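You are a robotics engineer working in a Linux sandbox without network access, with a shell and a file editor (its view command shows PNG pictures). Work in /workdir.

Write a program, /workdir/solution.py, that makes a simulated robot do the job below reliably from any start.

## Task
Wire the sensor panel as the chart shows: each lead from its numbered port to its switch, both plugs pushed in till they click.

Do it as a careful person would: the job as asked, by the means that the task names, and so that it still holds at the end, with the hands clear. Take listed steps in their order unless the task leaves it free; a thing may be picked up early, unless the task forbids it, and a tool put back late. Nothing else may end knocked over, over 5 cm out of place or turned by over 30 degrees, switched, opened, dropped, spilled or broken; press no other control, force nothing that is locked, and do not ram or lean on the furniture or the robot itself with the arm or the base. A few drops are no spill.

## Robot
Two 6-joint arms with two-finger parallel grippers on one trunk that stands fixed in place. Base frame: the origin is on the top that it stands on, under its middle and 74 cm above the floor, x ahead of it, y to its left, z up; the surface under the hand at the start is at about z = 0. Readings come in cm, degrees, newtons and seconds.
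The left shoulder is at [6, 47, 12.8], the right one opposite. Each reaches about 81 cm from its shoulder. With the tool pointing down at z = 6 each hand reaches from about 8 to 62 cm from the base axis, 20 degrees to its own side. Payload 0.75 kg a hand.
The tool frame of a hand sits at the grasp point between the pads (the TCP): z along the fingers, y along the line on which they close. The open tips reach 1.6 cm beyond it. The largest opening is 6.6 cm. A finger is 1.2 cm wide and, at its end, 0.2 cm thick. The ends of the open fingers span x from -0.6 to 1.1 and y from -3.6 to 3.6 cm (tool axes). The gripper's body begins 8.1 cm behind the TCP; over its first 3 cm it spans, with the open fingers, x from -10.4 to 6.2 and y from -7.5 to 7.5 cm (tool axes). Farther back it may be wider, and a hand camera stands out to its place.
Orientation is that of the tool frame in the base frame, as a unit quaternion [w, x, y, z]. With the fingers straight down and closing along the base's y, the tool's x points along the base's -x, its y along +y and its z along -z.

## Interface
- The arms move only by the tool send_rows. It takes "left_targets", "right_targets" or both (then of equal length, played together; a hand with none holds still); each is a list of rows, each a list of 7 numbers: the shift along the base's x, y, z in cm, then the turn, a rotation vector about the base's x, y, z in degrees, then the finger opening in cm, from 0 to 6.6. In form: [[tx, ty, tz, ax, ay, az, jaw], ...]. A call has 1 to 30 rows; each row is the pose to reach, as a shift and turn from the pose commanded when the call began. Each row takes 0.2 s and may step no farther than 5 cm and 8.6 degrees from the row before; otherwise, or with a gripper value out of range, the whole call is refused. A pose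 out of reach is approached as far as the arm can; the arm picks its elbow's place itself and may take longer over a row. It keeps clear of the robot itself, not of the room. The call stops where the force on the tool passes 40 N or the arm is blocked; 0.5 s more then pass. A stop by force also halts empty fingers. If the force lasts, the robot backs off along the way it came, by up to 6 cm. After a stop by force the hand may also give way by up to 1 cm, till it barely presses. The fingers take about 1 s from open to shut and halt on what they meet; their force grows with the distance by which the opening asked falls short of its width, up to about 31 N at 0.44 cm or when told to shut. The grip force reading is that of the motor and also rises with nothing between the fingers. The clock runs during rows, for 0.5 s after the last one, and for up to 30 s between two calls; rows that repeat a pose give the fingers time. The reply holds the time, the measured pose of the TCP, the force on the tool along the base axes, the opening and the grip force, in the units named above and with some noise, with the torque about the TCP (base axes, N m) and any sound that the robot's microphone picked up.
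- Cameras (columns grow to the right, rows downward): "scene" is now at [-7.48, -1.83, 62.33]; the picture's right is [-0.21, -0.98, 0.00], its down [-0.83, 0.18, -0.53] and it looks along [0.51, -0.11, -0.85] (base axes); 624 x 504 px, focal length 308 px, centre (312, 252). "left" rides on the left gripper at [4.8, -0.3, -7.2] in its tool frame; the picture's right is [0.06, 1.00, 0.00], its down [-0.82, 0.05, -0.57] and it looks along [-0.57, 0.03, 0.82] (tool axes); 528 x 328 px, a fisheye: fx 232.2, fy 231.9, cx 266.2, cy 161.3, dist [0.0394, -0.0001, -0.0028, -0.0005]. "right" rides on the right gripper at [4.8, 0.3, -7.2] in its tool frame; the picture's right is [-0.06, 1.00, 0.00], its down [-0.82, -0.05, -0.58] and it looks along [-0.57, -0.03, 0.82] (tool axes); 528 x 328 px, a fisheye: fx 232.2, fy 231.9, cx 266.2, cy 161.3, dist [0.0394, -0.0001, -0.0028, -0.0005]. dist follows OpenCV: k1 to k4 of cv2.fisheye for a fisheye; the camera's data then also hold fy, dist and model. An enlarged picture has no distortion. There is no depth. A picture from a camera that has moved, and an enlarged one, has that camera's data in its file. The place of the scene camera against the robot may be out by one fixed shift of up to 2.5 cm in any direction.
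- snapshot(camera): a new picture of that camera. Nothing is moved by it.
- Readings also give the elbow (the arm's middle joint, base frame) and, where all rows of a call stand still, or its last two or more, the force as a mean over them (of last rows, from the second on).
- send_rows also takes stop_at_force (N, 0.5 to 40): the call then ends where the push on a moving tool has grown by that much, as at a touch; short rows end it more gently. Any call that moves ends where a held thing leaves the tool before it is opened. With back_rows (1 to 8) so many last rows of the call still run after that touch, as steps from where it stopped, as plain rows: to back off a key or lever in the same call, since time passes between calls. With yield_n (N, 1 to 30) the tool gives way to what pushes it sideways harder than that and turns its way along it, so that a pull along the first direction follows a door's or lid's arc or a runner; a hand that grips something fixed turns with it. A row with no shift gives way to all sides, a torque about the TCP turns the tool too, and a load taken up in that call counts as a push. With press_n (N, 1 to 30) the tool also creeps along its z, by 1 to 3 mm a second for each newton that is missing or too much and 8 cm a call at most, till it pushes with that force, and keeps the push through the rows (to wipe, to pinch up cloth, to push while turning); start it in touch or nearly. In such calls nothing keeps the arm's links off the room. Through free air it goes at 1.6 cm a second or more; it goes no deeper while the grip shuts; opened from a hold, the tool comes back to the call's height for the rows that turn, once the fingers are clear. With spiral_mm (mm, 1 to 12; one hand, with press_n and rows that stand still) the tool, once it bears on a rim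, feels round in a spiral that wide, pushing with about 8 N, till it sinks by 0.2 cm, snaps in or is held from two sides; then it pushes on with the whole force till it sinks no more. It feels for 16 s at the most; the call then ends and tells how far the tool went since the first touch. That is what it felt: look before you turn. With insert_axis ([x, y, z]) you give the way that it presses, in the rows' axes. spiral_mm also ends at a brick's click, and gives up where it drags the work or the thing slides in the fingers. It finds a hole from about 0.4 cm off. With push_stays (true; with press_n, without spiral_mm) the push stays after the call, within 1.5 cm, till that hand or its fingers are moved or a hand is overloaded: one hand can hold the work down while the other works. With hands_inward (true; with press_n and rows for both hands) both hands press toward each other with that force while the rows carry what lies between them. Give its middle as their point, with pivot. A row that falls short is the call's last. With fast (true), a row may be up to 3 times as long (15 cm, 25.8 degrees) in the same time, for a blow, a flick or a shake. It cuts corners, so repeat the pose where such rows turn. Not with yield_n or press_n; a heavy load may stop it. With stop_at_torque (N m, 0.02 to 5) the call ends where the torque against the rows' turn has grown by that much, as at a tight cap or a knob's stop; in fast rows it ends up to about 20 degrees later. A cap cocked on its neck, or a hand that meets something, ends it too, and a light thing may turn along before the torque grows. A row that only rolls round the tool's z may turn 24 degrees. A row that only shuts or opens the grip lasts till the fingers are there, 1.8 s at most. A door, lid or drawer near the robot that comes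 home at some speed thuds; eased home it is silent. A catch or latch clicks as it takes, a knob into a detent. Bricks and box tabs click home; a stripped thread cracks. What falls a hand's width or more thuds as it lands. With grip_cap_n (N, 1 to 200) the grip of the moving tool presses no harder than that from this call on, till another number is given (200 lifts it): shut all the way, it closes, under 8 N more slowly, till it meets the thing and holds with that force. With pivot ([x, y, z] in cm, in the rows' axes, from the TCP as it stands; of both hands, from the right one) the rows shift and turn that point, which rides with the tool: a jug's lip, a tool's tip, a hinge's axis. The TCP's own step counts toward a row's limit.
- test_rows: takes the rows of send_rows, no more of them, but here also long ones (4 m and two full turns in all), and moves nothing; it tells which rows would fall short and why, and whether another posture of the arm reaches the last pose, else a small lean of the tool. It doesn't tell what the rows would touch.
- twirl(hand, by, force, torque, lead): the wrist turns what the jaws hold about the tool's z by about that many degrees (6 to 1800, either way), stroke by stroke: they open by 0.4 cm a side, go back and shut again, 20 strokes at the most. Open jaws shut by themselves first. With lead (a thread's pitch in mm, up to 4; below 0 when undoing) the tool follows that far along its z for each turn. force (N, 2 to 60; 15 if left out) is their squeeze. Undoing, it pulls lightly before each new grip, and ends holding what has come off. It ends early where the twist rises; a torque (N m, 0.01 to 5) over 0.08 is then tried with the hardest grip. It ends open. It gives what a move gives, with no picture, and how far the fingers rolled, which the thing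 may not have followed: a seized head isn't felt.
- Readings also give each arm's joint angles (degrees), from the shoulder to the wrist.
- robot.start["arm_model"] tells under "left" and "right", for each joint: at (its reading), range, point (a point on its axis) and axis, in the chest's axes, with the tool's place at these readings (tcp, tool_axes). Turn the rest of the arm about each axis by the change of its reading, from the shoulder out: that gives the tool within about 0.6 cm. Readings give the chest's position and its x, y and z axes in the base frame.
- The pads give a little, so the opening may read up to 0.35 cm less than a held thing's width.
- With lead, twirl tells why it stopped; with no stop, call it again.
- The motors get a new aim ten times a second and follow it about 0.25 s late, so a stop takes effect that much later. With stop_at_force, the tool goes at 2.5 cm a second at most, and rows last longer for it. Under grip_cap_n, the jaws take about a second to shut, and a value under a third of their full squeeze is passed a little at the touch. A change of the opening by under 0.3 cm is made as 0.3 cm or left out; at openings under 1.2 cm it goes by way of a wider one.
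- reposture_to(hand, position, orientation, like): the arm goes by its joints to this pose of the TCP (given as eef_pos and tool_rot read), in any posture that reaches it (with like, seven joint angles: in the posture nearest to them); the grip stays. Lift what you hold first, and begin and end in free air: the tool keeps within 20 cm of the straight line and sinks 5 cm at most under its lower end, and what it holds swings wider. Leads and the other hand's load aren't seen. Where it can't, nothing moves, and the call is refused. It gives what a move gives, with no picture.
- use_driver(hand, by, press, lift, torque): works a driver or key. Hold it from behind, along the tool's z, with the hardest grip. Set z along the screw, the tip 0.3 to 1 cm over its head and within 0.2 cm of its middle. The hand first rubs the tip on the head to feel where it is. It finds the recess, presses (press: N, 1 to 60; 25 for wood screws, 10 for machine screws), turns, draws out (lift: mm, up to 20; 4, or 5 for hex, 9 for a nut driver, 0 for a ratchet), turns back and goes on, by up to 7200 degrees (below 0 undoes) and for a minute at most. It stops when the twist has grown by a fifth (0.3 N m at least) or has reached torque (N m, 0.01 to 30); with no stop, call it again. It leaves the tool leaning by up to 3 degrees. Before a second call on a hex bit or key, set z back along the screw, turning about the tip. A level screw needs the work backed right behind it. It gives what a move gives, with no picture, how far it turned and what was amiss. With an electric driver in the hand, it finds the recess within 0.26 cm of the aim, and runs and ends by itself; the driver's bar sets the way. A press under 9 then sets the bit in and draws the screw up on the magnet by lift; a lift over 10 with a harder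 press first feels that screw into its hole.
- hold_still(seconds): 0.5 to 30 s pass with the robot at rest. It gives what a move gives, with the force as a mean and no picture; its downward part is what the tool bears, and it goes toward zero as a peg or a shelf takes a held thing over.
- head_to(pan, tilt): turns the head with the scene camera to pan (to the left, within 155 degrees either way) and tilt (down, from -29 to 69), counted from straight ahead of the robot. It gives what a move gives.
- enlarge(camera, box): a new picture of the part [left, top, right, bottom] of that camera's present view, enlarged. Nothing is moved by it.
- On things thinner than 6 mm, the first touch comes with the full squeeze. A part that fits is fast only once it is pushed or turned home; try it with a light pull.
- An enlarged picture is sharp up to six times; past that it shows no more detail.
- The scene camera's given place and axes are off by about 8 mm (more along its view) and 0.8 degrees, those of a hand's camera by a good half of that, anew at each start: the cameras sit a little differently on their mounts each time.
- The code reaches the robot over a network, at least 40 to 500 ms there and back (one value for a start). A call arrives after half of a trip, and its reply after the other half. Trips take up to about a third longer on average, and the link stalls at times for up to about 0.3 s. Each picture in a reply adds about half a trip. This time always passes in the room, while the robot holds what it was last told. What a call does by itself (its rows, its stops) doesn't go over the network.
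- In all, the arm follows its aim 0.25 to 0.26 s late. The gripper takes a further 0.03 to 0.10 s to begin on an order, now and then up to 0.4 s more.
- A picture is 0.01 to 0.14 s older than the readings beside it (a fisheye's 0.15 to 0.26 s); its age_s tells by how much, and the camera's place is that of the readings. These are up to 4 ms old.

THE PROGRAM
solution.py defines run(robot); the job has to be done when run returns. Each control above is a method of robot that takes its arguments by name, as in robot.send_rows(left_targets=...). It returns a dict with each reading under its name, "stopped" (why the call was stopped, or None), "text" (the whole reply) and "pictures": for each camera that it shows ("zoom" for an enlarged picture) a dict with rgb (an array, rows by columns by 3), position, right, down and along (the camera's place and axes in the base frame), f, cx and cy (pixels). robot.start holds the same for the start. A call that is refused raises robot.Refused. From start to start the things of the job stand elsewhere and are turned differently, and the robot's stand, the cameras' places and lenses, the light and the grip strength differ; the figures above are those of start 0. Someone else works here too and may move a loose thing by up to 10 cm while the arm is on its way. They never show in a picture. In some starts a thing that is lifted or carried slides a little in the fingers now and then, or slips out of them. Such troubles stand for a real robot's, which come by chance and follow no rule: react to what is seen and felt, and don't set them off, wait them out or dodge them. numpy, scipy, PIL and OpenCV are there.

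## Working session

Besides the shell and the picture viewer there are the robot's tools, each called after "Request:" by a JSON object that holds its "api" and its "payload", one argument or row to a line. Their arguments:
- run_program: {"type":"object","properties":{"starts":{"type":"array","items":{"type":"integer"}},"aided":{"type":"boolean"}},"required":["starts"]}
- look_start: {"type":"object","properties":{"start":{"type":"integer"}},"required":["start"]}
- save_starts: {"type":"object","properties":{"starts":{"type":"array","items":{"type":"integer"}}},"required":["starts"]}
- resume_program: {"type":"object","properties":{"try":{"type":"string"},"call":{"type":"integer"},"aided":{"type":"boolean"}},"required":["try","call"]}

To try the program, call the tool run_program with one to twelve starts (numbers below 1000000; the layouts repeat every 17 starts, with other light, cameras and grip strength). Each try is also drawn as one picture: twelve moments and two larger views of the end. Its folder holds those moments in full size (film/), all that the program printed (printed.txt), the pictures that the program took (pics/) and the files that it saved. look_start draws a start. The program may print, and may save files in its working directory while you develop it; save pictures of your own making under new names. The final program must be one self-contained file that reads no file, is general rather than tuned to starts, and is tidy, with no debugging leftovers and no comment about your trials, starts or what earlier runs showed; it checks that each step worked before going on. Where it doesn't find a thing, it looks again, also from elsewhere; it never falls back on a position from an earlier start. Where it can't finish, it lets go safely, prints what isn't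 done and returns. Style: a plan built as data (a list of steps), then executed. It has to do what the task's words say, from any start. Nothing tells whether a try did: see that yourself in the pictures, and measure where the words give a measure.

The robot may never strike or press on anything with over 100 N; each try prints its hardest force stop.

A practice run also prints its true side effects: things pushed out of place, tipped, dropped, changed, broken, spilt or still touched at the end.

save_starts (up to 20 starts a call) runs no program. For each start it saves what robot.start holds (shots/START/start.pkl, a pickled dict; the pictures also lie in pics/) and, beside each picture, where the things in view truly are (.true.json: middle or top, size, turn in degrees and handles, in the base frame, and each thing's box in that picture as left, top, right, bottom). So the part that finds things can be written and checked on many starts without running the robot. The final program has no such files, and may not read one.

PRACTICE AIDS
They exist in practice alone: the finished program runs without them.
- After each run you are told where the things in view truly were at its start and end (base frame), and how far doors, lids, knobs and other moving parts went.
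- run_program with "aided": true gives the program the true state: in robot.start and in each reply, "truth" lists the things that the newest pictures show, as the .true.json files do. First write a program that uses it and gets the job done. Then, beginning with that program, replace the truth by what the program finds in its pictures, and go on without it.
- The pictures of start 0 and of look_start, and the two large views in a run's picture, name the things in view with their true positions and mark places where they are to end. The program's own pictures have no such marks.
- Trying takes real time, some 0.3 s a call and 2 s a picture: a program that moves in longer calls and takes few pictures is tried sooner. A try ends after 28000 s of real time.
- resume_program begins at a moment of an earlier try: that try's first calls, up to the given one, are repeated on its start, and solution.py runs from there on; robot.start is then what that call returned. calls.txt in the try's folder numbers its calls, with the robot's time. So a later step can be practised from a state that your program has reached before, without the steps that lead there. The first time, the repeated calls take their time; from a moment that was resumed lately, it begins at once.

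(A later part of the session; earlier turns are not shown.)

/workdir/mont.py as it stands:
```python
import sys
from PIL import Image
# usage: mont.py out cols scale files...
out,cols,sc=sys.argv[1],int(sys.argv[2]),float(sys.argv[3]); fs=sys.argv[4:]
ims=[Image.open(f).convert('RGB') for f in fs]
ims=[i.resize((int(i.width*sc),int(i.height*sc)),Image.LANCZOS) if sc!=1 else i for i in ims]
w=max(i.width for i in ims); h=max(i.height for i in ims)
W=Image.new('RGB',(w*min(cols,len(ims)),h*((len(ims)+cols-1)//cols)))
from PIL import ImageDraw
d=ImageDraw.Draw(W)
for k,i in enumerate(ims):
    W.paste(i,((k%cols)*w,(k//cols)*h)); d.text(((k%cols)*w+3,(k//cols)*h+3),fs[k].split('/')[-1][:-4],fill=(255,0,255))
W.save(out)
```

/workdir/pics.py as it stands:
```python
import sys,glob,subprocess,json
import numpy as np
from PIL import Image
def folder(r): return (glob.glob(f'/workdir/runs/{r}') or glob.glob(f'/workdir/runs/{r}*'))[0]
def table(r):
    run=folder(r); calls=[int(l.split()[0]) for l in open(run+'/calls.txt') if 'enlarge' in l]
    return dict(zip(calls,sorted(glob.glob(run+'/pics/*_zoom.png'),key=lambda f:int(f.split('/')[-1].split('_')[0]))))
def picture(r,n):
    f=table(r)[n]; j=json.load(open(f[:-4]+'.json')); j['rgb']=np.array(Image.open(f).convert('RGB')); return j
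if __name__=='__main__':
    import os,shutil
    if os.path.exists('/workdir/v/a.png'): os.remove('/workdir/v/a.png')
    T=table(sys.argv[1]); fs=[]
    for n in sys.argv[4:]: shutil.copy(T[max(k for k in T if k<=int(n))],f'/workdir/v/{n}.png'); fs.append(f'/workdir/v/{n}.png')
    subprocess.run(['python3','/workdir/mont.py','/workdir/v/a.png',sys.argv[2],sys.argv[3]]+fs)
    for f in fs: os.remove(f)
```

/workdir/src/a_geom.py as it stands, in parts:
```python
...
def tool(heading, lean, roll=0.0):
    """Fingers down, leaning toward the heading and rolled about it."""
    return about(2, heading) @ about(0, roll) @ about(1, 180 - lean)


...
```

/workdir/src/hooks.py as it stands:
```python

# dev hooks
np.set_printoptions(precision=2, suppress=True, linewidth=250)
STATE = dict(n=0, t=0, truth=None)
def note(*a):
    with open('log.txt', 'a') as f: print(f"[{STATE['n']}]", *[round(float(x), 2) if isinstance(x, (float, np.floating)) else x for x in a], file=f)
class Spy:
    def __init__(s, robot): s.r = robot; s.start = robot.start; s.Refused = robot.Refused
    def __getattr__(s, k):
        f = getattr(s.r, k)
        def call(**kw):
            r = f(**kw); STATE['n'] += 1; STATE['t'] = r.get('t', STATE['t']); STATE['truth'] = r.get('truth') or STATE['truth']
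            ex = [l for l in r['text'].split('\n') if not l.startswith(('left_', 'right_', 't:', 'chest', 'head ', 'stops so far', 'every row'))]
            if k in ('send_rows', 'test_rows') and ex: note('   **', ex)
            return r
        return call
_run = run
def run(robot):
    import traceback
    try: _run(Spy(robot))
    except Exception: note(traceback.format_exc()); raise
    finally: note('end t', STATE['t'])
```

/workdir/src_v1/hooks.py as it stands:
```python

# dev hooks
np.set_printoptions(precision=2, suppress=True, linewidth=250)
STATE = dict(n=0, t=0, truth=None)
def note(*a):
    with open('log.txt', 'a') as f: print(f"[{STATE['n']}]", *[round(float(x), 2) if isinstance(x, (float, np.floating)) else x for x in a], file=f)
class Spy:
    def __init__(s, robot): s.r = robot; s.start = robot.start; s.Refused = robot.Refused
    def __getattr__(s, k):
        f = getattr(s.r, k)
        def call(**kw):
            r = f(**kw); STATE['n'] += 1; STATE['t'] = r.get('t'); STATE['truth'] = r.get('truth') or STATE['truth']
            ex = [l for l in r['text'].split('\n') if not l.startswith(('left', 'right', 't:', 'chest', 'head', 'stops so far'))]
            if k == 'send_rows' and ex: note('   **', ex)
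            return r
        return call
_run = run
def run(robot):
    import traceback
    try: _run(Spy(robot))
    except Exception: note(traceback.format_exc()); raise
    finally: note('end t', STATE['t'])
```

Request:
{"api": "run_program", "payload": {
  "starts": [0],
  "aided": true
}}

```text
start 0: the program ran to its end; ended at 976 s after 602 calls; force stops 0; side effects: none; picture: runs/020_start0/film.png
truly, at the start (base frame, cm): orange lead middle [31.7, 1.1, 0.4]; orange plug middle [31.0, 25.5, 0.7], turned 3.0 degrees; orange plug middle [31.8, -23.3, 0.7], turned 173.0 degrees; green lead middle [33.5, -15.9, 0.4]; green plug middle [35.5, 8.3, 0.7], turned 167.0 degrees; green plug middle [33.7, -40.3, 0.7], turned 1.0 degrees; yellow lead middle [11.3, -6.5, 0.3]; yellow plug middle [14.0, 17.8, 0.7], turned -3.0 degrees; yellow plug middle [8.3, -30.9, 0.7], turned 170.0 degrees; purple lead middle [25.6, -20.5, 0.3]; purple plug middle [27.1, 3.9, 0.7], turned 0.0 degrees; purple plug middle [23.8, -45.0, 0.7], turned 173.0 degrees; blue lead middle [19.4, -1.1, 0.3]; blue plug middle [20.3, 23.4, 0.7], turned 175.0 degrees; blue plug middle [18.8, -25.6, 0.7], turned 2.0 degrees; wiring chart middle [57.8, -16.1, 17.3], turned -93.0 degrees
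truly, at the end (base frame, cm): orange lead middle [23.4, -0.9, 1.9]; orange plug middle [25.6, 15.3, 0.7], turned 154.0 degrees; orange plug middle [37.4, -1.5, 4.9], turned 90.0 degrees; green lead middle [29.7, -11.2, 3.5]; green plug middle [37.8, -4.9, 5.0], turned -88.0 degrees; green plug middle [37.8, -26.9, 5.0], turned 88.0 degrees; yellow lead middle [27.3, 0.7, 3.6]; yellow plug middle [37.8, 15.0, 5.0], turned 91.0 degrees; yellow plug middle [37.7, -8.3, 5.0], turned 90.0 degrees; purple lead middle [30.8, -23.6, 4.0]; purple plug middle [37.8, -15.1, 4.9], turned 90.0 degrees; purple plug middle [37.7, -41.9, 5.0], turned 86.0 degrees; blue lead middle [31.9, -21.7, 4.9]; blue plug middle [35.9, -16.0, 1.0], turned 91.0 degrees; blue plug middle [37.8, -34.5, 5.0], turned 89.0 degrees; wiring chart middle [57.8, -16.1, 17.3], turned -93.0 degrees
measure_panel: the sockets aren't where they were expected
The orange plug has come out of its socket.
plug_in: the fingers missed the purple plug
plug_in: stopped in row 1 (left hand): the held thing left the tool; the commanded pose is now the measured one
plug_in: stopped in row 3 (left hand): the held thing left the tool; the commanded pose is now the measured one
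The blue plug has come out of its socket.
Not done: the orange lead isn't in socket 2 from the left.
Not done: the blue lead isn't in socket 7 from the left.
```

```bash
cd /workdir && grep -v "place\|survey\|hold \|  down" runs/020_start0/log.txt | cut -c1-150 | grep -v "push [2468] " | head -230
```

```text
[0] == calibrate 0
[1]    ** ["left joints allow a turn about the tool's z of: [170.0, -180.0]"]
[2]    ** ["right joints allow a turn about the tool's z of: [180.0, -170.0]"]
[3] calibrate left [-0.72  0.23 -0.1 ] 0.97
[4] calibrate right [ 0.17  0.37 -0.48] 0.64
[5]    ** ["right joints allow a turn about the tool's z of: [150.0, -200.0]"]
[6] calibrate right [ 0.22  0.39 -0.44] 0.64
[7]    ** ["right joints allow a turn about the tool's z of: [180.0, -170.0]"]
[8] calibrate right [ 0.25  0.39 -0.46] 0.64
[9]    ** ["right joints allow a turn about the tool's z of: [200.0, -140.0]"]
[10] calibrate right [ 0.22  0.29 -0.47] 0.65
[10] == read_panel 0
[15] likeness [0.61 0.99 0.67 0.99 0.62 0.99 0.78 0.96 0.77 0.97]
[15] likeness [0.21 0.97 0.28 0.94 0.14 0.95 0.28 0.88 0.26 0.95]
[15] wiring {'orange': (1, 2), 'yellow': (0, 4), 'green': (7, 3), 'blue': (8, 6), 'purple': (9, 5)} [38.61 15.86  5.  ] -0.17
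[15] == measure_panel 0
[16]    ** ["left joints allow a turn about the tool's z of: [260.0, -90.0]"]
[17]    ** ["left joints allow a turn about the tool's z of: [260.0, -80.0]"]
[18]   row 1 5 []
[18] !! the sockets aren't where they were expected
[19]    ** ["left joints allow a turn about the tool's z of: [260.0, -80.0]"]
[20]    ** ["left joints allow a turn about the tool's z of: [170.0, -180.0]"]
[20] == measure_panel 1
[21]    ** ["left joints allow a turn about the tool's z of: [260.0, -90.0]"]
[22]    ** ["left joints allow a turn about the tool's z of: [260.0, -80.0]"]
[23]   row 2 3 [(0.0, 0.4, -0.3, -0.4), (5.0, 0.5, 7.9, -0.4)]
[24]    ** ["left joints allow a turn about the tool's z of: [260.0, -80.0]"]
[25]    ** ["left joints allow a turn about the tool's z of: [170.0, -180.0]"]
[26]    ** ["right joints allow a turn about the tool's z of: [90.0, -260.0]"]
[27]    ** ["right joints allow a turn about the tool's z of: [80.0, -260.0]"]
[28]   row 4 5 [(0.1, -0.6, -0.8, -0.3), (3.6, -0.6, 2.5, -0.2)]
[29]    ** ["right joints allow a turn about the tool's z of: [80.0, -260.0]"]
[30]    ** ["right joints allow a turn about the tool's z of: [180.0, -170.0]"]
[30] scene shift [-0.1  -0.52 -0.  ] [array([ 0.43, -0.26, -0.39]), array([-0.64, -0.79, -0.25])]
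[32] == plug_in green 7 0
[35] pick green right 20 28 15 4.7 gap 5.6
[36]    ** ["right joints allow a turn about the tool's z of: [40.0, -300.0]"]
[37]    ** ["right joints allow a turn about the tool's z of: [40.0, -310.0]"]
[38]    ** ["right joints allow a turn about the tool's z of: [30.0, -310.0]"]
[39]    seen [ 32.35 -40.03   0.5 ] -93 -2 1.0 0.83 shift [-0.31 -0.3  -0.  ]
[40]    ** ["right joints allow a turn about the tool's z of: [30.0, -320.0]"]
[41]    seen [ 32.51 -40.25   0.52] -93 -2 0.79
[42]    ** ["right joints allow a turn about the tool's z of: [30.0, -320.0]"]
[43]    ** ["right joints allow a turn about the tool's z of: [20.0, -320.0]"]
[44]    ** ["right joints allow a turn about the tool's z of: [20.0, -320.0]"]
[44]    shut 1.29 [0.1  0.15 0.16]
[45]    ** ["right joints allow a turn about the tool's z of: [20.0, -320.0]"]
[46]    ** ["right joints allow a turn about the tool's z of: [40.0, -310.0]"]
[47]    held [-1.24 -0.08  2.03] [-0.89  0.    0.46] 0.7 w 1.29
[47] insert green 7 right 0
[48]    ** ["right joints allow a turn about the tool's z of: [100.0, -250.0]"]
[49]    ** ["right joints allow a turn about the tool's z of: [90.0, -260.0]"]
[50]    ** ["right joints allow a turn about the tool's z of: [90.0, -260.0]"]
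[51]    held [-1.17 -0.08  2.11] [-0.89 -0.    0.46] 0.74 w 1.29
[51]    rings [([0.5, -0.45, 0.07], 0.89)]
[52]    ** ["right joints allow a turn about the tool's z of: [100.0, -250.0]"]
[53]    held [-1.15 -0.06  2.15] [-0.89 -0.    0.46] 0.74 w 1.29
[53]    ring [ 38.49 -26.71   5.  ] -0.6 -0.6 0.84 miss 2.31 [0.01 0.03 0.74]
[54]    ** ["right joints allow a turn about the tool's z of: [100.0, -240.0]"]
[55]    held [-1.16 -0.06  2.14] [-0.89 -0.    0.46] 0.71 w 1.29
[55]    ring [ 38.47 -26.66   5.08] -0.6 -0.6 0.74 miss 0.82 [0.   0.02 0.03]
[56]    ** ["right joints allow a turn about the tool's z of: [100.0, -240.0]"]
[57]    held [-1.14 -0.06  2.12] [-0.89 -0.    0.46] 0.73 w 1.29
[57]    ring [ 38.53 -26.64   5.1 ] -0.6 -0.6 0.74 miss 0.38 [-0.   -0.08 -0.04]
[58]    ** ["right joints allow a turn about the tool's z of: [100.0, -240.0]"]
[59]    held [-1.14 -0.06  2.13] [-0.89 -0.    0.46] 0.72 w 1.29
[59]    ring [ 38.47 -26.65   5.1 ] -0.6 -0.6 0.74 miss 0.35 [ 0.   -0.02  0.05]
[60]    ** ["right joints allow a turn about the tool's z of: [100.0, -240.0]"]
[61]    ** ["right joints allow a turn about the tool's z of: [100.0, -240.0]"]
[62]    ** ["right joints allow a turn about the tool's z of: [100.0, -240.0]"]
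[63]    ** ["right joints allow a turn about the tool's z of: [100.0, -240.0]"]
[64]    ** ["right joints allow a turn about the tool's z of: [100.0, -240.0]"]
[65]    ** ["right joints allow a turn about the tool's z of: [100.0, -240.0]"]
[65]    push 10 [ 1.02 -0.06 -0.03] [-0.34 -0.2   0.69] False
[66]    ** ["right joints allow a turn about the tool's z of: [100.0, -240.0]", 'heard: snap']
[66]    push 12 [ 1.32 -0.05  0.09] [-0.2  -0.45  0.6 ] True
[67]    ** ["right joints allow a turn about the tool's z of: [100.0, -240.0]"]
[68]    ** ["right joints allow a turn about the tool's z of: [100.0, -240.0]"]
[69]    ** ["right joints allow a turn about the tool's z of: [110.0, -240.0]"]
[70]    ** ["right joints allow a turn about the tool's z of: [100.0, -240.0]"]
[70] == plug_in green 3 0
[71]    ** ["right joints allow a turn about the tool's z of: [180.0, -160.0]"]
[74] pick green right 0 28 0 0.0 gap 11.1
[75]    ** ["right joints allow a turn about the tool's z of: [180.0, -170.0]"]
[76]    ** ["right joints allow a turn about the tool's z of: [180.0, -160.0]"]
[77]    seen [27.92 13.38  1.71] 74 4 1.0 0.69 shift [0.19 0.18 0.  ]
[78]    ** ["right joints allow a turn about the tool's z of: [180.0, -160.0]"]
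[79]    seen [28.   13.16  1.71] 74 3 0.73
[80]    ** ["right joints allow a turn about the tool's z of: [180.0, -170.0]"]
[81]    ** ["right joints allow a turn about the tool's z of: [180.0, -170.0]"]
[82]    ** ["right joints allow a turn about the tool's z of: [180.0, -170.0]"]
[82]    shut 1.26 [0.06 0.13 0.2 ]
[83]    ** ["right joints allow a turn about the tool's z of: [180.0, -170.0]"]
[84]    held [-0.62  0.07  1.7 ] [-0.88 -0.    0.47] 0.69 w 1.26
[84] insert green 3 right 0
[85]    ** ["right joints allow a turn about the tool's z of: [90.0, -250.0]"]
[86]    ** ["right joints allow a turn about the tool's z of: [80.0, -260.0]"]
[87]    ** ["right joints allow a turn about the tool's z of: [80.0, -260.0]"]
[88]    held [-0.58 -0.08  1.73] [-0.88  0.    0.47] 0.74 w 1.26
[88]    rings [([0.3, -0.08, 0.04], 0.87)]
[89]    ** ["right joints allow a turn about the tool's z of: [90.0, -250.0]"]
[90]    held [-0.6  -0.06  1.77] [-0.88  0.    0.47] 0.78 w 1.26
[90]    ring [38.35 -4.56  4.91] -0.1 -1.5 0.81 miss 2.27 [0.02 0.11 0.75]
[91]    ** ["right joints allow a turn about the tool's z of: [90.0, -250.0]"]
[92]    held [-0.57 -0.11  1.76] [-0.88  0.    0.47] 0.74 w 1.26
[92]    ring [38.44 -4.57  4.97] -0.1 -1.5 0.74 miss 0.77 [-0.   -0.03 -0.  ]
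[93]    ** ["right joints allow a turn about the tool's z of: [90.0, -250.0]"]
[94]    held [-0.57 -0.08  1.74] [-0.88 -0.    0.47] 0.74 w 1.26
[94]    ring [38.42 -4.53  4.99] -0.1 -1.5 0.75 miss 0.55 [ 0.   -0.06  0.06]
[95]    ** ["right joints allow a turn about the tool's z of: [90.0, -250.0]"]
[96]    held [-0.57 -0.07  1.71] [-0.88 -0.    0.47] 0.74 w 1.26
[96]    ring [38.34 -4.52  5.06] -0.1 -1.5 0.64 miss 0.33 [0.   0.11 0.  ]
[97]    ** ["right joints allow a turn about the tool's z of: [90.0, -250.0]"]
[98]    held [-0.56 -0.07  1.72] [-0.88 -0.    0.47] 0.76 w 1.26
[98]    ring [38.37 -4.52  5.03] -0.1 -1.5 0.68 miss 0.3 [-0.   -0.13 -0.15]
[99]    ** ["right joints allow a turn about the tool's z of: [90.0, -250.0]"]
[100]    held [-0.59 -0.08  1.71] [-0.88 -0.    0.47] 0.74 w 1.26
[100]    ring [38.38 -4.55  5.03] -0.1 -1.5 0.66 miss 0.34 [0.   0.1  0.13]
[101]    ** ["right joints allow a turn about the tool's z of: [90.0, -250.0]"]
[102]    ** ["right joints allow a turn about the tool's z of: [90.0, -250.0]"]
[103]    ** ["right joints allow a turn about the tool's z of: [90.0, -250.0]"]
[104]    ** ["right joints allow a turn about the tool's z of: [90.0, -250.0]"]
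[105]    ** ["right joints allow a turn about the tool's z of: [90.0, -250.0]"]
[106]    ** ["right joints allow a turn about the tool's z of: [90.0, -250.0]"]
[106]    push 10 [ 0.86 -0.   -0.02] [-0.47 -0.5   0.17] False
[107]    ** ["right joints allow a turn about the tool's z of: [90.0, -250.0]", 'heard: snap']
[107]    push 12 [ 1.24 -0.09  0.01] [-0.21 -0.72  0.59] True
[108]    ** ["right joints allow a turn about the tool's z of: [90.0, -250.0]"]
[109]    ** ["right joints allow a turn about the tool's z of: [90.0, -250.0]"]
[110]    ** ["right joints allow a turn about the tool's z of: [90.0, -250.0]"]
[111]    ** ["right joints allow a turn about the tool's z of: [90.0, -250.0]"]
[111] == plug_in orange 1 0
[112]    ** ["right joints allow a turn about the tool's z of: [180.0, -170.0]"]
[115] pick orange left 0 28 0 0.0 gap 14.0
[116]    ** ["left joints allow a turn about the tool's z of: [300.0, -40.0]"]
[117]    ** ["left joints allow a turn about the tool's z of: [320.0, -20.0]"]
[118]    ** ["left joints allow a turn about the tool's z of: [320.0, -20.0]"]
[119]    seen [24.72 28.38  1.02] 85 -1 1.0 0.84 shift [ 0.03 -0.21  0.  ]
[120]    ** ["left joints allow a turn about the tool's z of: [320.0, -20.0]"]
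[121]    seen [24.82 28.42  0.96] 85 0 0.86
[122]    ** ["left joints allow a turn about the tool's z of: [320.0, -20.0]"]
[123]    ** ["left joints allow a turn about the tool's z of: [320.0, -20.0]"]
[124]    ** ["left joints allow a turn about the tool's z of: [320.0, -20.0]"]
[124]    shut 1.29 [-0.06 -0.02  0.02]
[125]    ** ["left joints allow a turn about the tool's z of: [320.0, -20.0]"]
[126]    held [-0.88  0.14  1.58] [-0.89 -0.    0.45] 0.74 w 1.29
[126] insert orange 1 left 0
[127]    ** ["left joints allow a turn about the tool's z of: [250.0, -90.0]"]
[128]    ** ["left joints allow a turn about the tool's z of: [260.0, -80.0]"]
[129]    ** ["left joints allow a turn about the tool's z of: [260.0, -90.0]"]
[130]    held [-0.99 -0.01  1.65] [-0.89  0.    0.45] 0.8 w 1.29
[130]    rings [([3.8, -1.39, 2.23], 0.16), ([0.21, -0.06, 0.21], 0.91)]
[131]    ** ["left joints allow a turn about the tool's z of: [250.0, -90.0]"]
[132]    held [-0.99  0.    1.65] [-0.89  0.    0.45] 0.83 w 1.29
[132]    ring [39.25  7.6   4.9 ] 0.8 -1.8 0.86 miss 2.12 [0.02 0.03 0.67]
[133]    ** ["left joints allow a turn about the tool's z of: [250.0, -90.0]"]
[134]    held [-0.96 -0.    1.62] [-0.89  0.    0.45] 0.84 w 1.29
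[134]    ring [39.24  7.54  4.96] 0.8 -1.8 0.8 miss 0.87 [-0.   -0.04 -0.04]
[135]    ** ["left joints allow a turn about the tool's z of: [250.0, -90.0]"]
[136]    held [-0.99  0.01  1.63] [-0.89  0.    0.45] 0.82 w 1.29
[136]    ring [39.25  7.55  4.97] 0.8 -1.8 0.79 miss 0.37 [-0.    0.1   0.01]
[137]    ** ["left joints allow a turn about the tool's z of: [250.0, -90.0]"]
[138]    held [-0.98 -0.03  1.6 ] [-0.89  0.    0.45] 0.81 w 1.29
[138]    ring [39.26  7.53  4.98] 0.8 -1.8 0.78 miss 0.42 [ 0.   -0.08 -0.01]
[139]    ** ["left joints allow a turn about the tool's z of: [250.0, -90.0]"]
[140]    ** ["left joints allow a turn about the tool's z of: [250.0, -90.0]"]
[141]    ** ["left joints allow a turn about the tool's z of: [250.0, -90.0]"]
[142]    ** ["left joints allow a turn about the tool's z of: [250.0, -100.0]"]
[143]    ** ["left joints allow a turn about the tool's z of: [250.0, -100.0]"]
[144]    ** ["left joints allow a turn about the tool's z of: [250.0, -100.0]"]
[144]    push 10 [ 0.71 -0.04 -0.06] [ 0.41 -0.45 -0.2 ] False
[145]    ** ["left joints allow a turn about the tool's z of: [250.0, -100.0]", 'heard: snap']
[145]    push 12 [ 1.13  0.01 -0.01] [ 0.4  -0.81 -0.67] True
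[146]    ** ["left joints allow a turn about the tool's z of: [250.0, -100.0]"]
[147]    ** ["left joints allow a turn about the tool's z of: [250.0, -100.0]"]
[148]    ** ["left joints allow a turn about the tool's z of: [250.0, -100.0]"]
[149]    ** ["left joints allow a turn about the tool's z of: [250.0, -90.0]"]
[149] == plug_in orange 2 0
[150]    ** ["left joints allow a turn about the tool's z of: [170.0, -180.0]"]
[153] tug orange [ 38.12 -25.14   0.7 ] 7 [ 32.91 -20.63   0.7 ] -40 right 0 28 0
[153]    to [ 20.88 -16.9    2.64] 0.1
[154]    ** ["right joints allow a turn about the tool's z of: [60.0, -280.0]"]
[155]    ** ["right joints allow a turn about the tool's z of: [50.0, -290.0]"]
[157]    ** ["right joints allow a turn about the tool's z of: [60.0, -290.0]"]
[159]    ** ["right joints allow a turn about the tool's z of: [50.0, -290.0]"]
[161]    ** ["right joints allow a turn about the tool's z of: [50.0, -290.0]"]
[162]    ** ["right joints allow a turn about the tool's z of: [50.0, -290.0]"]
[163]    ** ["right joints allow a turn about the tool's z of: [50.0, -290.0]"]
[164]    ** ["right joints allow a turn about the tool's z of: [50.0, -290.0]"]
[165]    ** ["right joints allow a turn about the tool's z of: [50.0, -290.0]"]
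[166]    ** ["right joints allow a turn about the tool's z of: [50.0, -290.0]"]
[167]    ** ["right joints allow a turn about the tool's z of: [50.0, -290.0]"]
[167]    shut 0.34 [ 0.28  0.26 -0.16]
[168]    ** ["right joints allow a turn about the tool's z of: [50.0, -300.0]"]
[169]    ** ["right joints allow a turn about the tool's z of: [50.0, -290.0]"]
[170]    ** ["right joints allow a turn about the tool's z of: [50.0, -290.0]"]
[171]    ** ["right joints allow a turn about the tool's z of: [60.0, -290.0]"]
[171] == plug_in orange 2 1
[172]    ** ["right joints allow a turn about the tool's z of: [180.0, -170.0]"]
[175] pick orange right 0 28 0 0.0 gap 10.9
[176]    ** ["right joints allow a turn about the tool's z of: [50.0, -290.0]"]
[177]    ** ["right joints allow a turn about the tool's z of: [50.0, -290.0]"]
[178]    seen [ 27.98 -23.35   0.68] -42 -2 1.0 0.82 shift [-0.49 -0.15  0.  ]
[179]    ** ["right joints allow a turn about the tool's z of: [50.0, -290.0]"]
[180]    seen [ 28.09 -23.46   0.64] -42 -2 0.85
[181]    ** ["right joints allow a turn about the tool's z of: [50.0, -290.0]"]
[182]    ** ["right joints allow a turn about the tool's z of: [50.0, -300.0]"]
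[183]    ** ["right joints allow a turn about the tool's z of: [50.0, -300.0]"]
[183]    shut 1.29 [-0.04 -0.04  0.01]
[184]    ** ["right joints allow a turn about the tool's z of: [60.0, -290.0]"]
[185]    held [-1.   -0.12  1.64] [-0.89 -0.01  0.46] 0.67 w 1.29
[185] insert orange 2 right 0
[186]    ** ["right joints allow a turn about the tool's z of: [90.0, -250.0]"]
[187]    ** ["right joints allow a turn about the tool's z of: [80.0, -260.0]"]
[188]    ** ["right joints allow a turn about the tool's z of: [90.0, -260.0]"]
[189]    held [-0.96 -0.1   1.68] [-0.89 -0.01  0.46] 0.74 w 1.29
[189]    rings [([0.46, 0.01, 0.02], 0.87)]
[190]    ** ["right joints allow a turn about the tool's z of: [90.0, -250.0]"]
[191]    held [-0.97 -0.07  1.68] [-0.89 -0.01  0.46] 0.78 w 1.29
[191]    ring [38.49 -1.13  4.92] 0.2 -2.6 0.85 miss 2.4 [0.04 0.18 0.92]
[192]    ** ["right joints allow a turn about the tool's z of: [90.0, -250.0]"]
[193]    held [-0.92 -0.1   1.68] [-0.89 -0.01  0.46] 0.76 w 1.29
[193]    ring [38.5  -1.13  4.98] 0.2 -2.6 0.74 miss 0.88 [0.01 0.07 0.12]
[194]    ** ["right joints allow a turn about the tool's z of: [100.0, -250.0]"]
[195]    held [-0.92  0.03  1.63] [-0.89 -0.01  0.46] 0.77 w 1.29
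[195]    ring [38.57 -1.01  4.98] 0.2 -2.6 0.74 miss 0.53 [-0.    0.06 -0.06]
[196]    ** ["right joints allow a turn about the tool's z of: [100.0, -250.0]"]
[197]    held [-0.95 -0.08  1.66] [-0.89 -0.01  0.46] 0.8 w 1.29
[197]    ring [38.55 -1.12  5.02] 0.2 -2.6 0.75 miss 0.31 [-0.    0.01 -0.01]
[198]    ** ["right joints allow a turn about the tool's z of: [100.0, -250.0]"]
```

View /workdir/runs/020_start0/film.png

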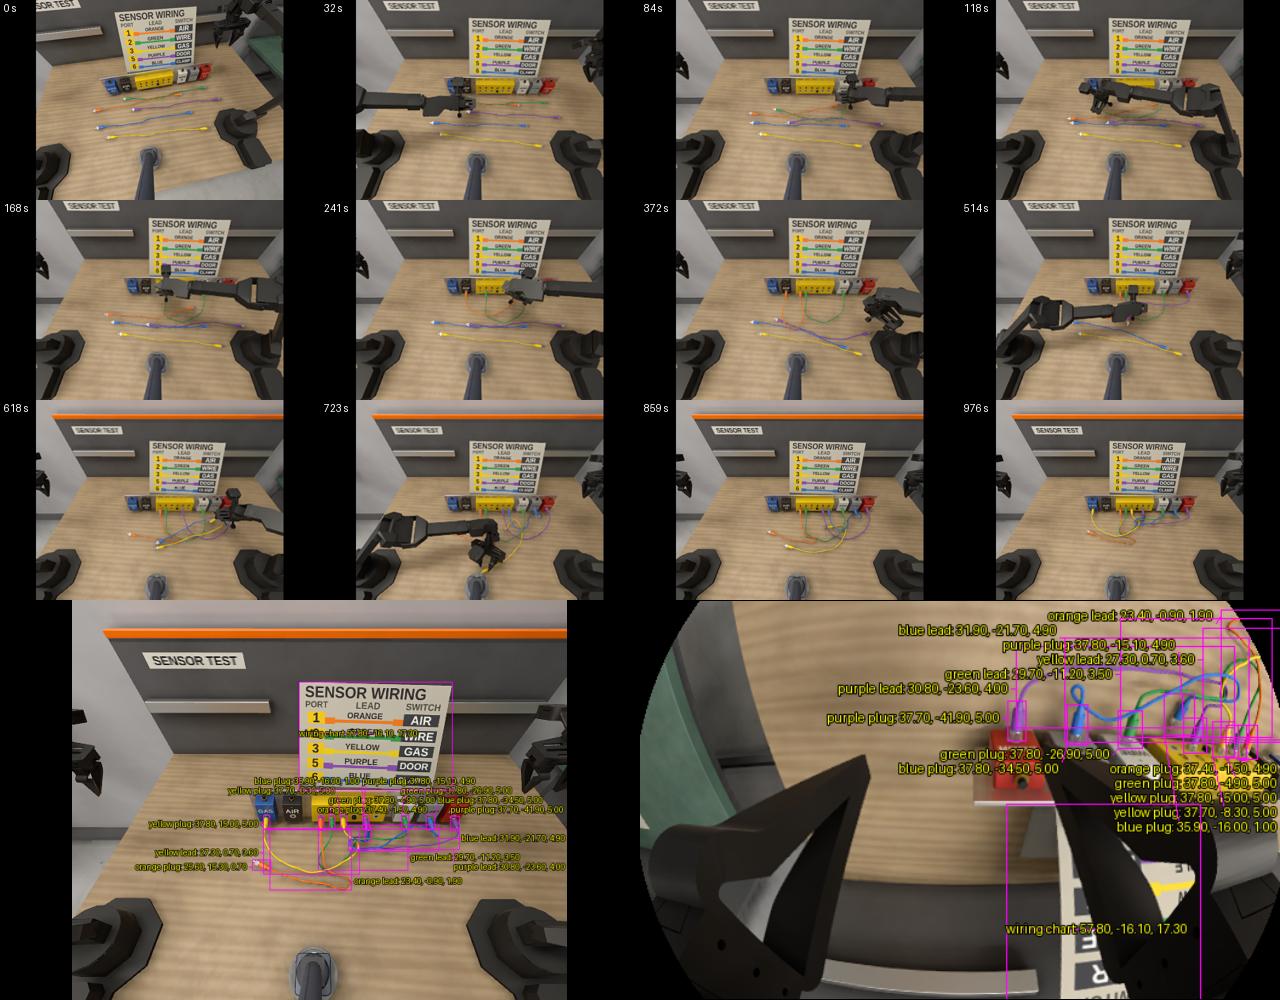

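```bash
cd /workdir && sed -i "s/if not l.startswith(('left_'/if 'joints allow' not in l and not l.startswith(('left_'/" src/hooks.py && cat > lg.sh <<'EOF'
#!/bin/bash
# compact log: lg.sh RUN [from] [to] ; full=1 for all
f=$(ls -d /workdir/runs/$1*)/log.txt
if [ -n "$full" ]; then pat='joints allow a turn about the tool.s z of: [^h]*$'; else pat='joints allow a turn about the tool.s z of: [^h]*$|   place|hold |  down|False$|  held|  ring|likeness|heard: snap|   seen|calibrate'; fi
awk -F'[][]' -v a=${2:-0} -v b=${3:-99999} '$2>=a && $2<=b' $f | grep -Ev "$pat" | cut -c1-${w:-170}
EOF
chmod +x lg.sh; ./lg.sh 020 198 | grep -v "joints allow"; grep -o "heard[^']*" runs/020_start0/log.txt | sort | uniq -c
```

```text
[203]    push 10 [ 1.1  -0.07 -0.05] [-0.47 -0.68  0.65] True
[207] == plug_in purple 9 0
[210] survey {'y': [(13, 17, 84, 1.0), (8, -29, -97, 0.99)], 'b': [(18, -24, -78, 0.99), (20, 23, 84, 0.99)], 'p': [(18, -43, -93, 0.98), (18, 4, 82, 0.98)]}
[211]    ** ["right hand would fall short: row 27 (row 27: the arm would meet the robot's body; short by 6.9 cm and 0.0 degrees; no clear posture reaches the last pose fr
[212]    ** ["right hand would fall short: row 28 (row 28: the arm would meet the robot's body; short by 7.3 cm and 0.0 degrees; no clear posture reaches the last pose fr
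[213]    ** ["right hand would fall short: row 27 (row 27: the arm would meet the robot's body; short by 6.9 cm and 0.0 degrees; no clear posture reaches the last pose fr
[214]    ** ["right hand would fall short: row 27 (row 27: the arm would meet the robot's body; short by 6.8 cm and 0.0 degrees; another posture of the arm reaches the la
[215] tug purple [ 18.13 -42.71   0.7 ] 7 [ 18.6 -35.8   0.7] -97 right 10 28 0
[215]    to [  8.99 -26.84   2.64] 20.0
[230]    shut 0.34 [-0.17 -0.04 -0.22]
[234] == plug_in purple 9 1
[238] survey {'y': [(4, -28, -104, 1.0), (13, 18, 84, 0.99)], 'b': [(7, -22, -109, 1.0), (20, 23, 85, 1.0)], 'p': [(14, -34, -78, 0.99), (21, 10, 67, 0.91)]}
[239] pick purple right 0 28 -8 0.8 gap 24.8
[248]    shut 1.29 [-0.24  0.04  0.  ]
[250] insert purple 9 right 0
[266]    push 10 [ 1.1  -0.05 -0.01] [-0.07 -0.37  0.02] True
[270] == plug_in purple 5 0
[273] survey {'y': [(13, 18, 84, 0.99), (4, -28, -105, 0.99)], 'b': [(7, -22, -109, 1.0), (20, 23, 85, 1.0)], 'p': [(19, -1, 90, 0.92)]}
[274] pick purple right 0 28 0 0.0 gap 19.3
[282]    shut 1.36 [ 0.   -0.01  0.02]
[284] lay [17.25 -8.7   1.64] 120 1.1
[289] == plug_in purple 5 1
[293] survey {'o': [(34, 9, 31, 0.96)], 'y': [(4, -28, -104, 1.0), (13, 18, 84, 0.99)], 'b': [(7, -22, -109, 1.0), (20, 23, 85, 1.0)], 'p': [(18, -8, 80, 0.81)]}
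[294] pick purple right 0 22 0 0.4 gap 20.6
[302]    shut 0.37 [0.25 0.17 0.36]
[302] !! the fingers missed the purple plug
[306] == plug_in purple 5 2
[308] survey {'o': [(32, 11, 44, 0.97)], 'y': [(13, 18, 84, 0.99), (4, -28, -105, 0.99)], 'b': [(7, -22, -109, 1.0), (20, 23, 85, 0.99)]}
[309] tug purple [18.   -5.66  0.7 ] 7 [ 16.4 -12.4   0.7] -97 left 0 28 0
[309]    to [29.02 -6.84  2.64] 5.0
[321]    shut 0.37 [-0.55 -0.03  0.64]
[325] == plug_in purple 5 3
[331] survey {'o': [(28, 17, 52, 0.96)], 'y': [(4, -28, -105, 1.0), (14, 18, 83, 1.0)], 'b': [(7, -22, -110, 1.0), (20, 23, 85, 1.0)], 'p': [(18, -3, 102, 0.78)]}
[332] pick purple right 0 28 0 0.0 gap 20.6
[340]    shut 1.29 [ 0.01 -0.01  0.04]
[342] insert purple 5 right 0
[358]    push 10 [ 1.25 -0.08  0.  ] [-0.44 -0.41  0.89] True
[362] == plug_in blue 8 0
[365] survey {'o': [(23, 18, 71, 0.93)], 'y': [(4, -28, -105, 1.0), (14, 18, 83, 1.0)], 'b': [(7, -22, -110, 1.0), (20, 23, 85, 1.0)]}
[366] pick blue right -10 28 8 1.2 gap 31.2
[376]    shut 1.5 [ 0.05 -0.16 -0.01]
[378] insert blue 8 right 0
[396]    push 12 [ 1.16 -0.04 -0.02] [ 0.28 -0.21 -0.15] True
[400] == plug_in blue 6 0
[403] survey {'o': [(24, 14, 81, 0.94)], 'y': [(16, -2, 104, 1.0), (34, -27, 87, 0.78)], 'b': [(20, -4, 121, 1.0)]}
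[404] pick blue right 0 28 0 0.0 gap 18.9
[413]    shut 1.29 [-0.02  0.   -0.01]
[415] insert blue 6 right 0
[432]    push 10 [ 1.1  -0.06  0.02] [-0.3  -0.46  0.61] True
[436] == plug_in yellow 0 0
[439] survey {'o': [(24, 14, 69, 0.91)], 'y': [(6, -3, 116, 1.0), (31, -17, 119, 0.73)]}
[440] pick yellow left 32 35 15 11.4 gap 32.5
[450] !! stopped in row 1 (left hand): the held thing left the tool; the commanded pose is now the measured one
[455] == plug_in yellow 0 1
[457] survey {'o': [(24, 14, 64, 0.91)], 'y': [(6, -3, 116, 1.0), (28, -18, 134, 0.82)]}
[458] pick yellow left 32 35 15 11.7 gap 32.5
[468]    shut 1.46 [ 1.   -0.03  0.25]
[469] !! stopped in row 3 (left hand): the held thing left the tool; the commanded pose is now the measured one
[474] == plug_in yellow 0 2
[476] survey {'o': [(24, 14, 64, 0.91)], 'y': [(6, -2, 111, 1.0), (27, -18, 130, 0.83)]}
[478] tug yellow [ 5.75 -2.41  0.7 ] 7 [ 8.04 -8.98  0.7 ] 113 right 0 28 0
[478]    to [ 19.06 -15.15   2.64] 0.0
[490]    shut 0.34 [0.53 0.2  0.64]
[494] == plug_in yellow 0 3
[500] survey {'o': [(25, 14, 64, 0.89)], 'y': [(17, -1, 101, 1.0), (34, -23, 112, 0.91)]}
[501] pick yellow left -20 12 0 4.6 gap 21.5
[510]    shut 1.29 [0.05 0.13 0.02]
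[512] lay [17.65  3.13  1.76] 60 1.2
[517] == plug_in yellow 0 4
[523] survey {'o': [(24, 14, 69, 0.93)], 'y': [(17, 4, 74, 1.0), (28, -18, 96, 0.8)]}
[524] pick yellow left 0 28 0 0.0 gap 21.6
[533]    shut 1.29 [-0.04 -0.    0.2 ]
[535] insert yellow 0 left 0
[557]    push 10 [ 1.14  0.01 -0.01] [ 0.68 -0.43 -0.86] True
[561] == plug_in yellow 4 0
[564] survey {'o': [(25, 15, 59, 0.93)], 'y': [(30, -18, 0, 0.95)]}
[565] pick yellow right 0 28 0 0.0 gap 8.6
[573]    shut 1.29 [ 0.11 -0.07  0.08]
[575] insert yellow 4 right 0
[596]    push 12 [ 1.23 -0.06  0.18] [ 0.01 -1.05  0.82] True
[599] == survey 0
[602] survey {'o': [(25, 15, 61, 0.93)]}
[602] end t 975.3
      2 heard: pop
     10 heard: snap
      1 heard: thud
```

```bash
cd /workdir && grep -n "pop\|thud" runs/020_start0/log.txt | cut -c1-250; full=1 ./lg.sh 020 273 302 | cut -c1-140; python3 pics.py 020 3 0.8 209 210 272 273 277 279 284 292 293; ls runs/020_start0/film
```

```text
414:[288]    ** ["right joints allow a turn about the tool's z of: [260.0, -80.0]", 'heard: pop']
432:[302]    ** ["right joints allow a turn about the tool's z of: [190.0, -160.0]", 'heard: thud']
846:[594]    ** ["right joints allow a turn about the tool's z of: [90.0, -250.0]", 'heard: pop']
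[273] survey {'y': [(13, 18, 84, 0.99), (4, -28, -105, 0.99)], 'b': [(7, -22, -109, 1.0), (20, 23, 85, 1.0)], 'p': [(19, -1, 90, 0.92)]}
[274] pick purple right 0 28 0 0.0 gap 19.3
[277]    seen [19.62 -0.08  1.7 ] 87 3 0.96 0.73 shift [ 0.39 -0.05  0.  ]
[278]    place [ 0.03 -0.1  -0.09] [ 0.06  0.3  -0.18] sag [ 0.22 -0.36 -1.09 -1.47  0.52  1.45]
[279]    seen [19.79 -0.32  1.65] 86 3 0.68
[279]    hold [ 0.04 -0.8   2.7 ]
[280]    place [0.03 0.05 0.04] [ 0.06 -0.15 -0.04] sag [ 0.19 -0.36 -1.05 -1.3   0.56  1.29]
[281]    down [ 0.01 -0.02  0.06] z 2.6
[282]    shut 1.36 [ 0.   -0.01  0.02]
[284]    held [ 0.07 -0.09  2.05] [-0.71 -0.06  0.71] 0.23 w 1.36
[284] lay [17.25 -8.7   1.64] 120 1.1
[288]    ** ["right joints allow a turn about the tool's z of: [260.0, -80.0]", 'heard: pop']
[289] == plug_in purple 5 1
[293] survey {'o': [(34, 9, 31, 0.96)], 'y': [(4, -28, -104, 1.0), (13, 18, 84, 0.99)], 'b': [(7, -22, -109, 1.0), (20, 23, 85, 1.0)], 'p': 
[294] pick purple right 0 22 0 0.4 gap 20.6
[297]    seen [18.18 -6.77  1.61] 79 3 0.75 0.7 shift [ 0.13 -0.09  0.  ]
[298]    place [ 0.24 -0.01 -0.01] [ 0.28  0.18 -0.25] sag [ 0.2  -0.14 -1.13 -0.92  0.51  0.85]
[299]    seen [18.36 -6.94  1.59] 79 3 0.71
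[299]    hold [ 0.37 -1.8   2.1 ]
[300]    place [-0.    0.06  0.03] [-0.03 -0.15  0.13] sag [ 0.16 -0.16 -1.06 -0.75  0.49  0.75]
[301]    down [0.14 0.14 0.36] z 2.78
[302]    ** ["right joints allow a turn about the tool's z of: [190.0, -160.0]", 'heard: thud']
[302]    shut 0.37 [0.25 0.17 0.36]
[302] !! the fingers missed the purple plug
00_0s.png
01_32s.png
02_84s.png
03_118s.png
04_168s.png
05_241s.png
06_372s.png
07_514s.png
08_618s.png
09_723s.png
10_859s.png
11_976s.png
```

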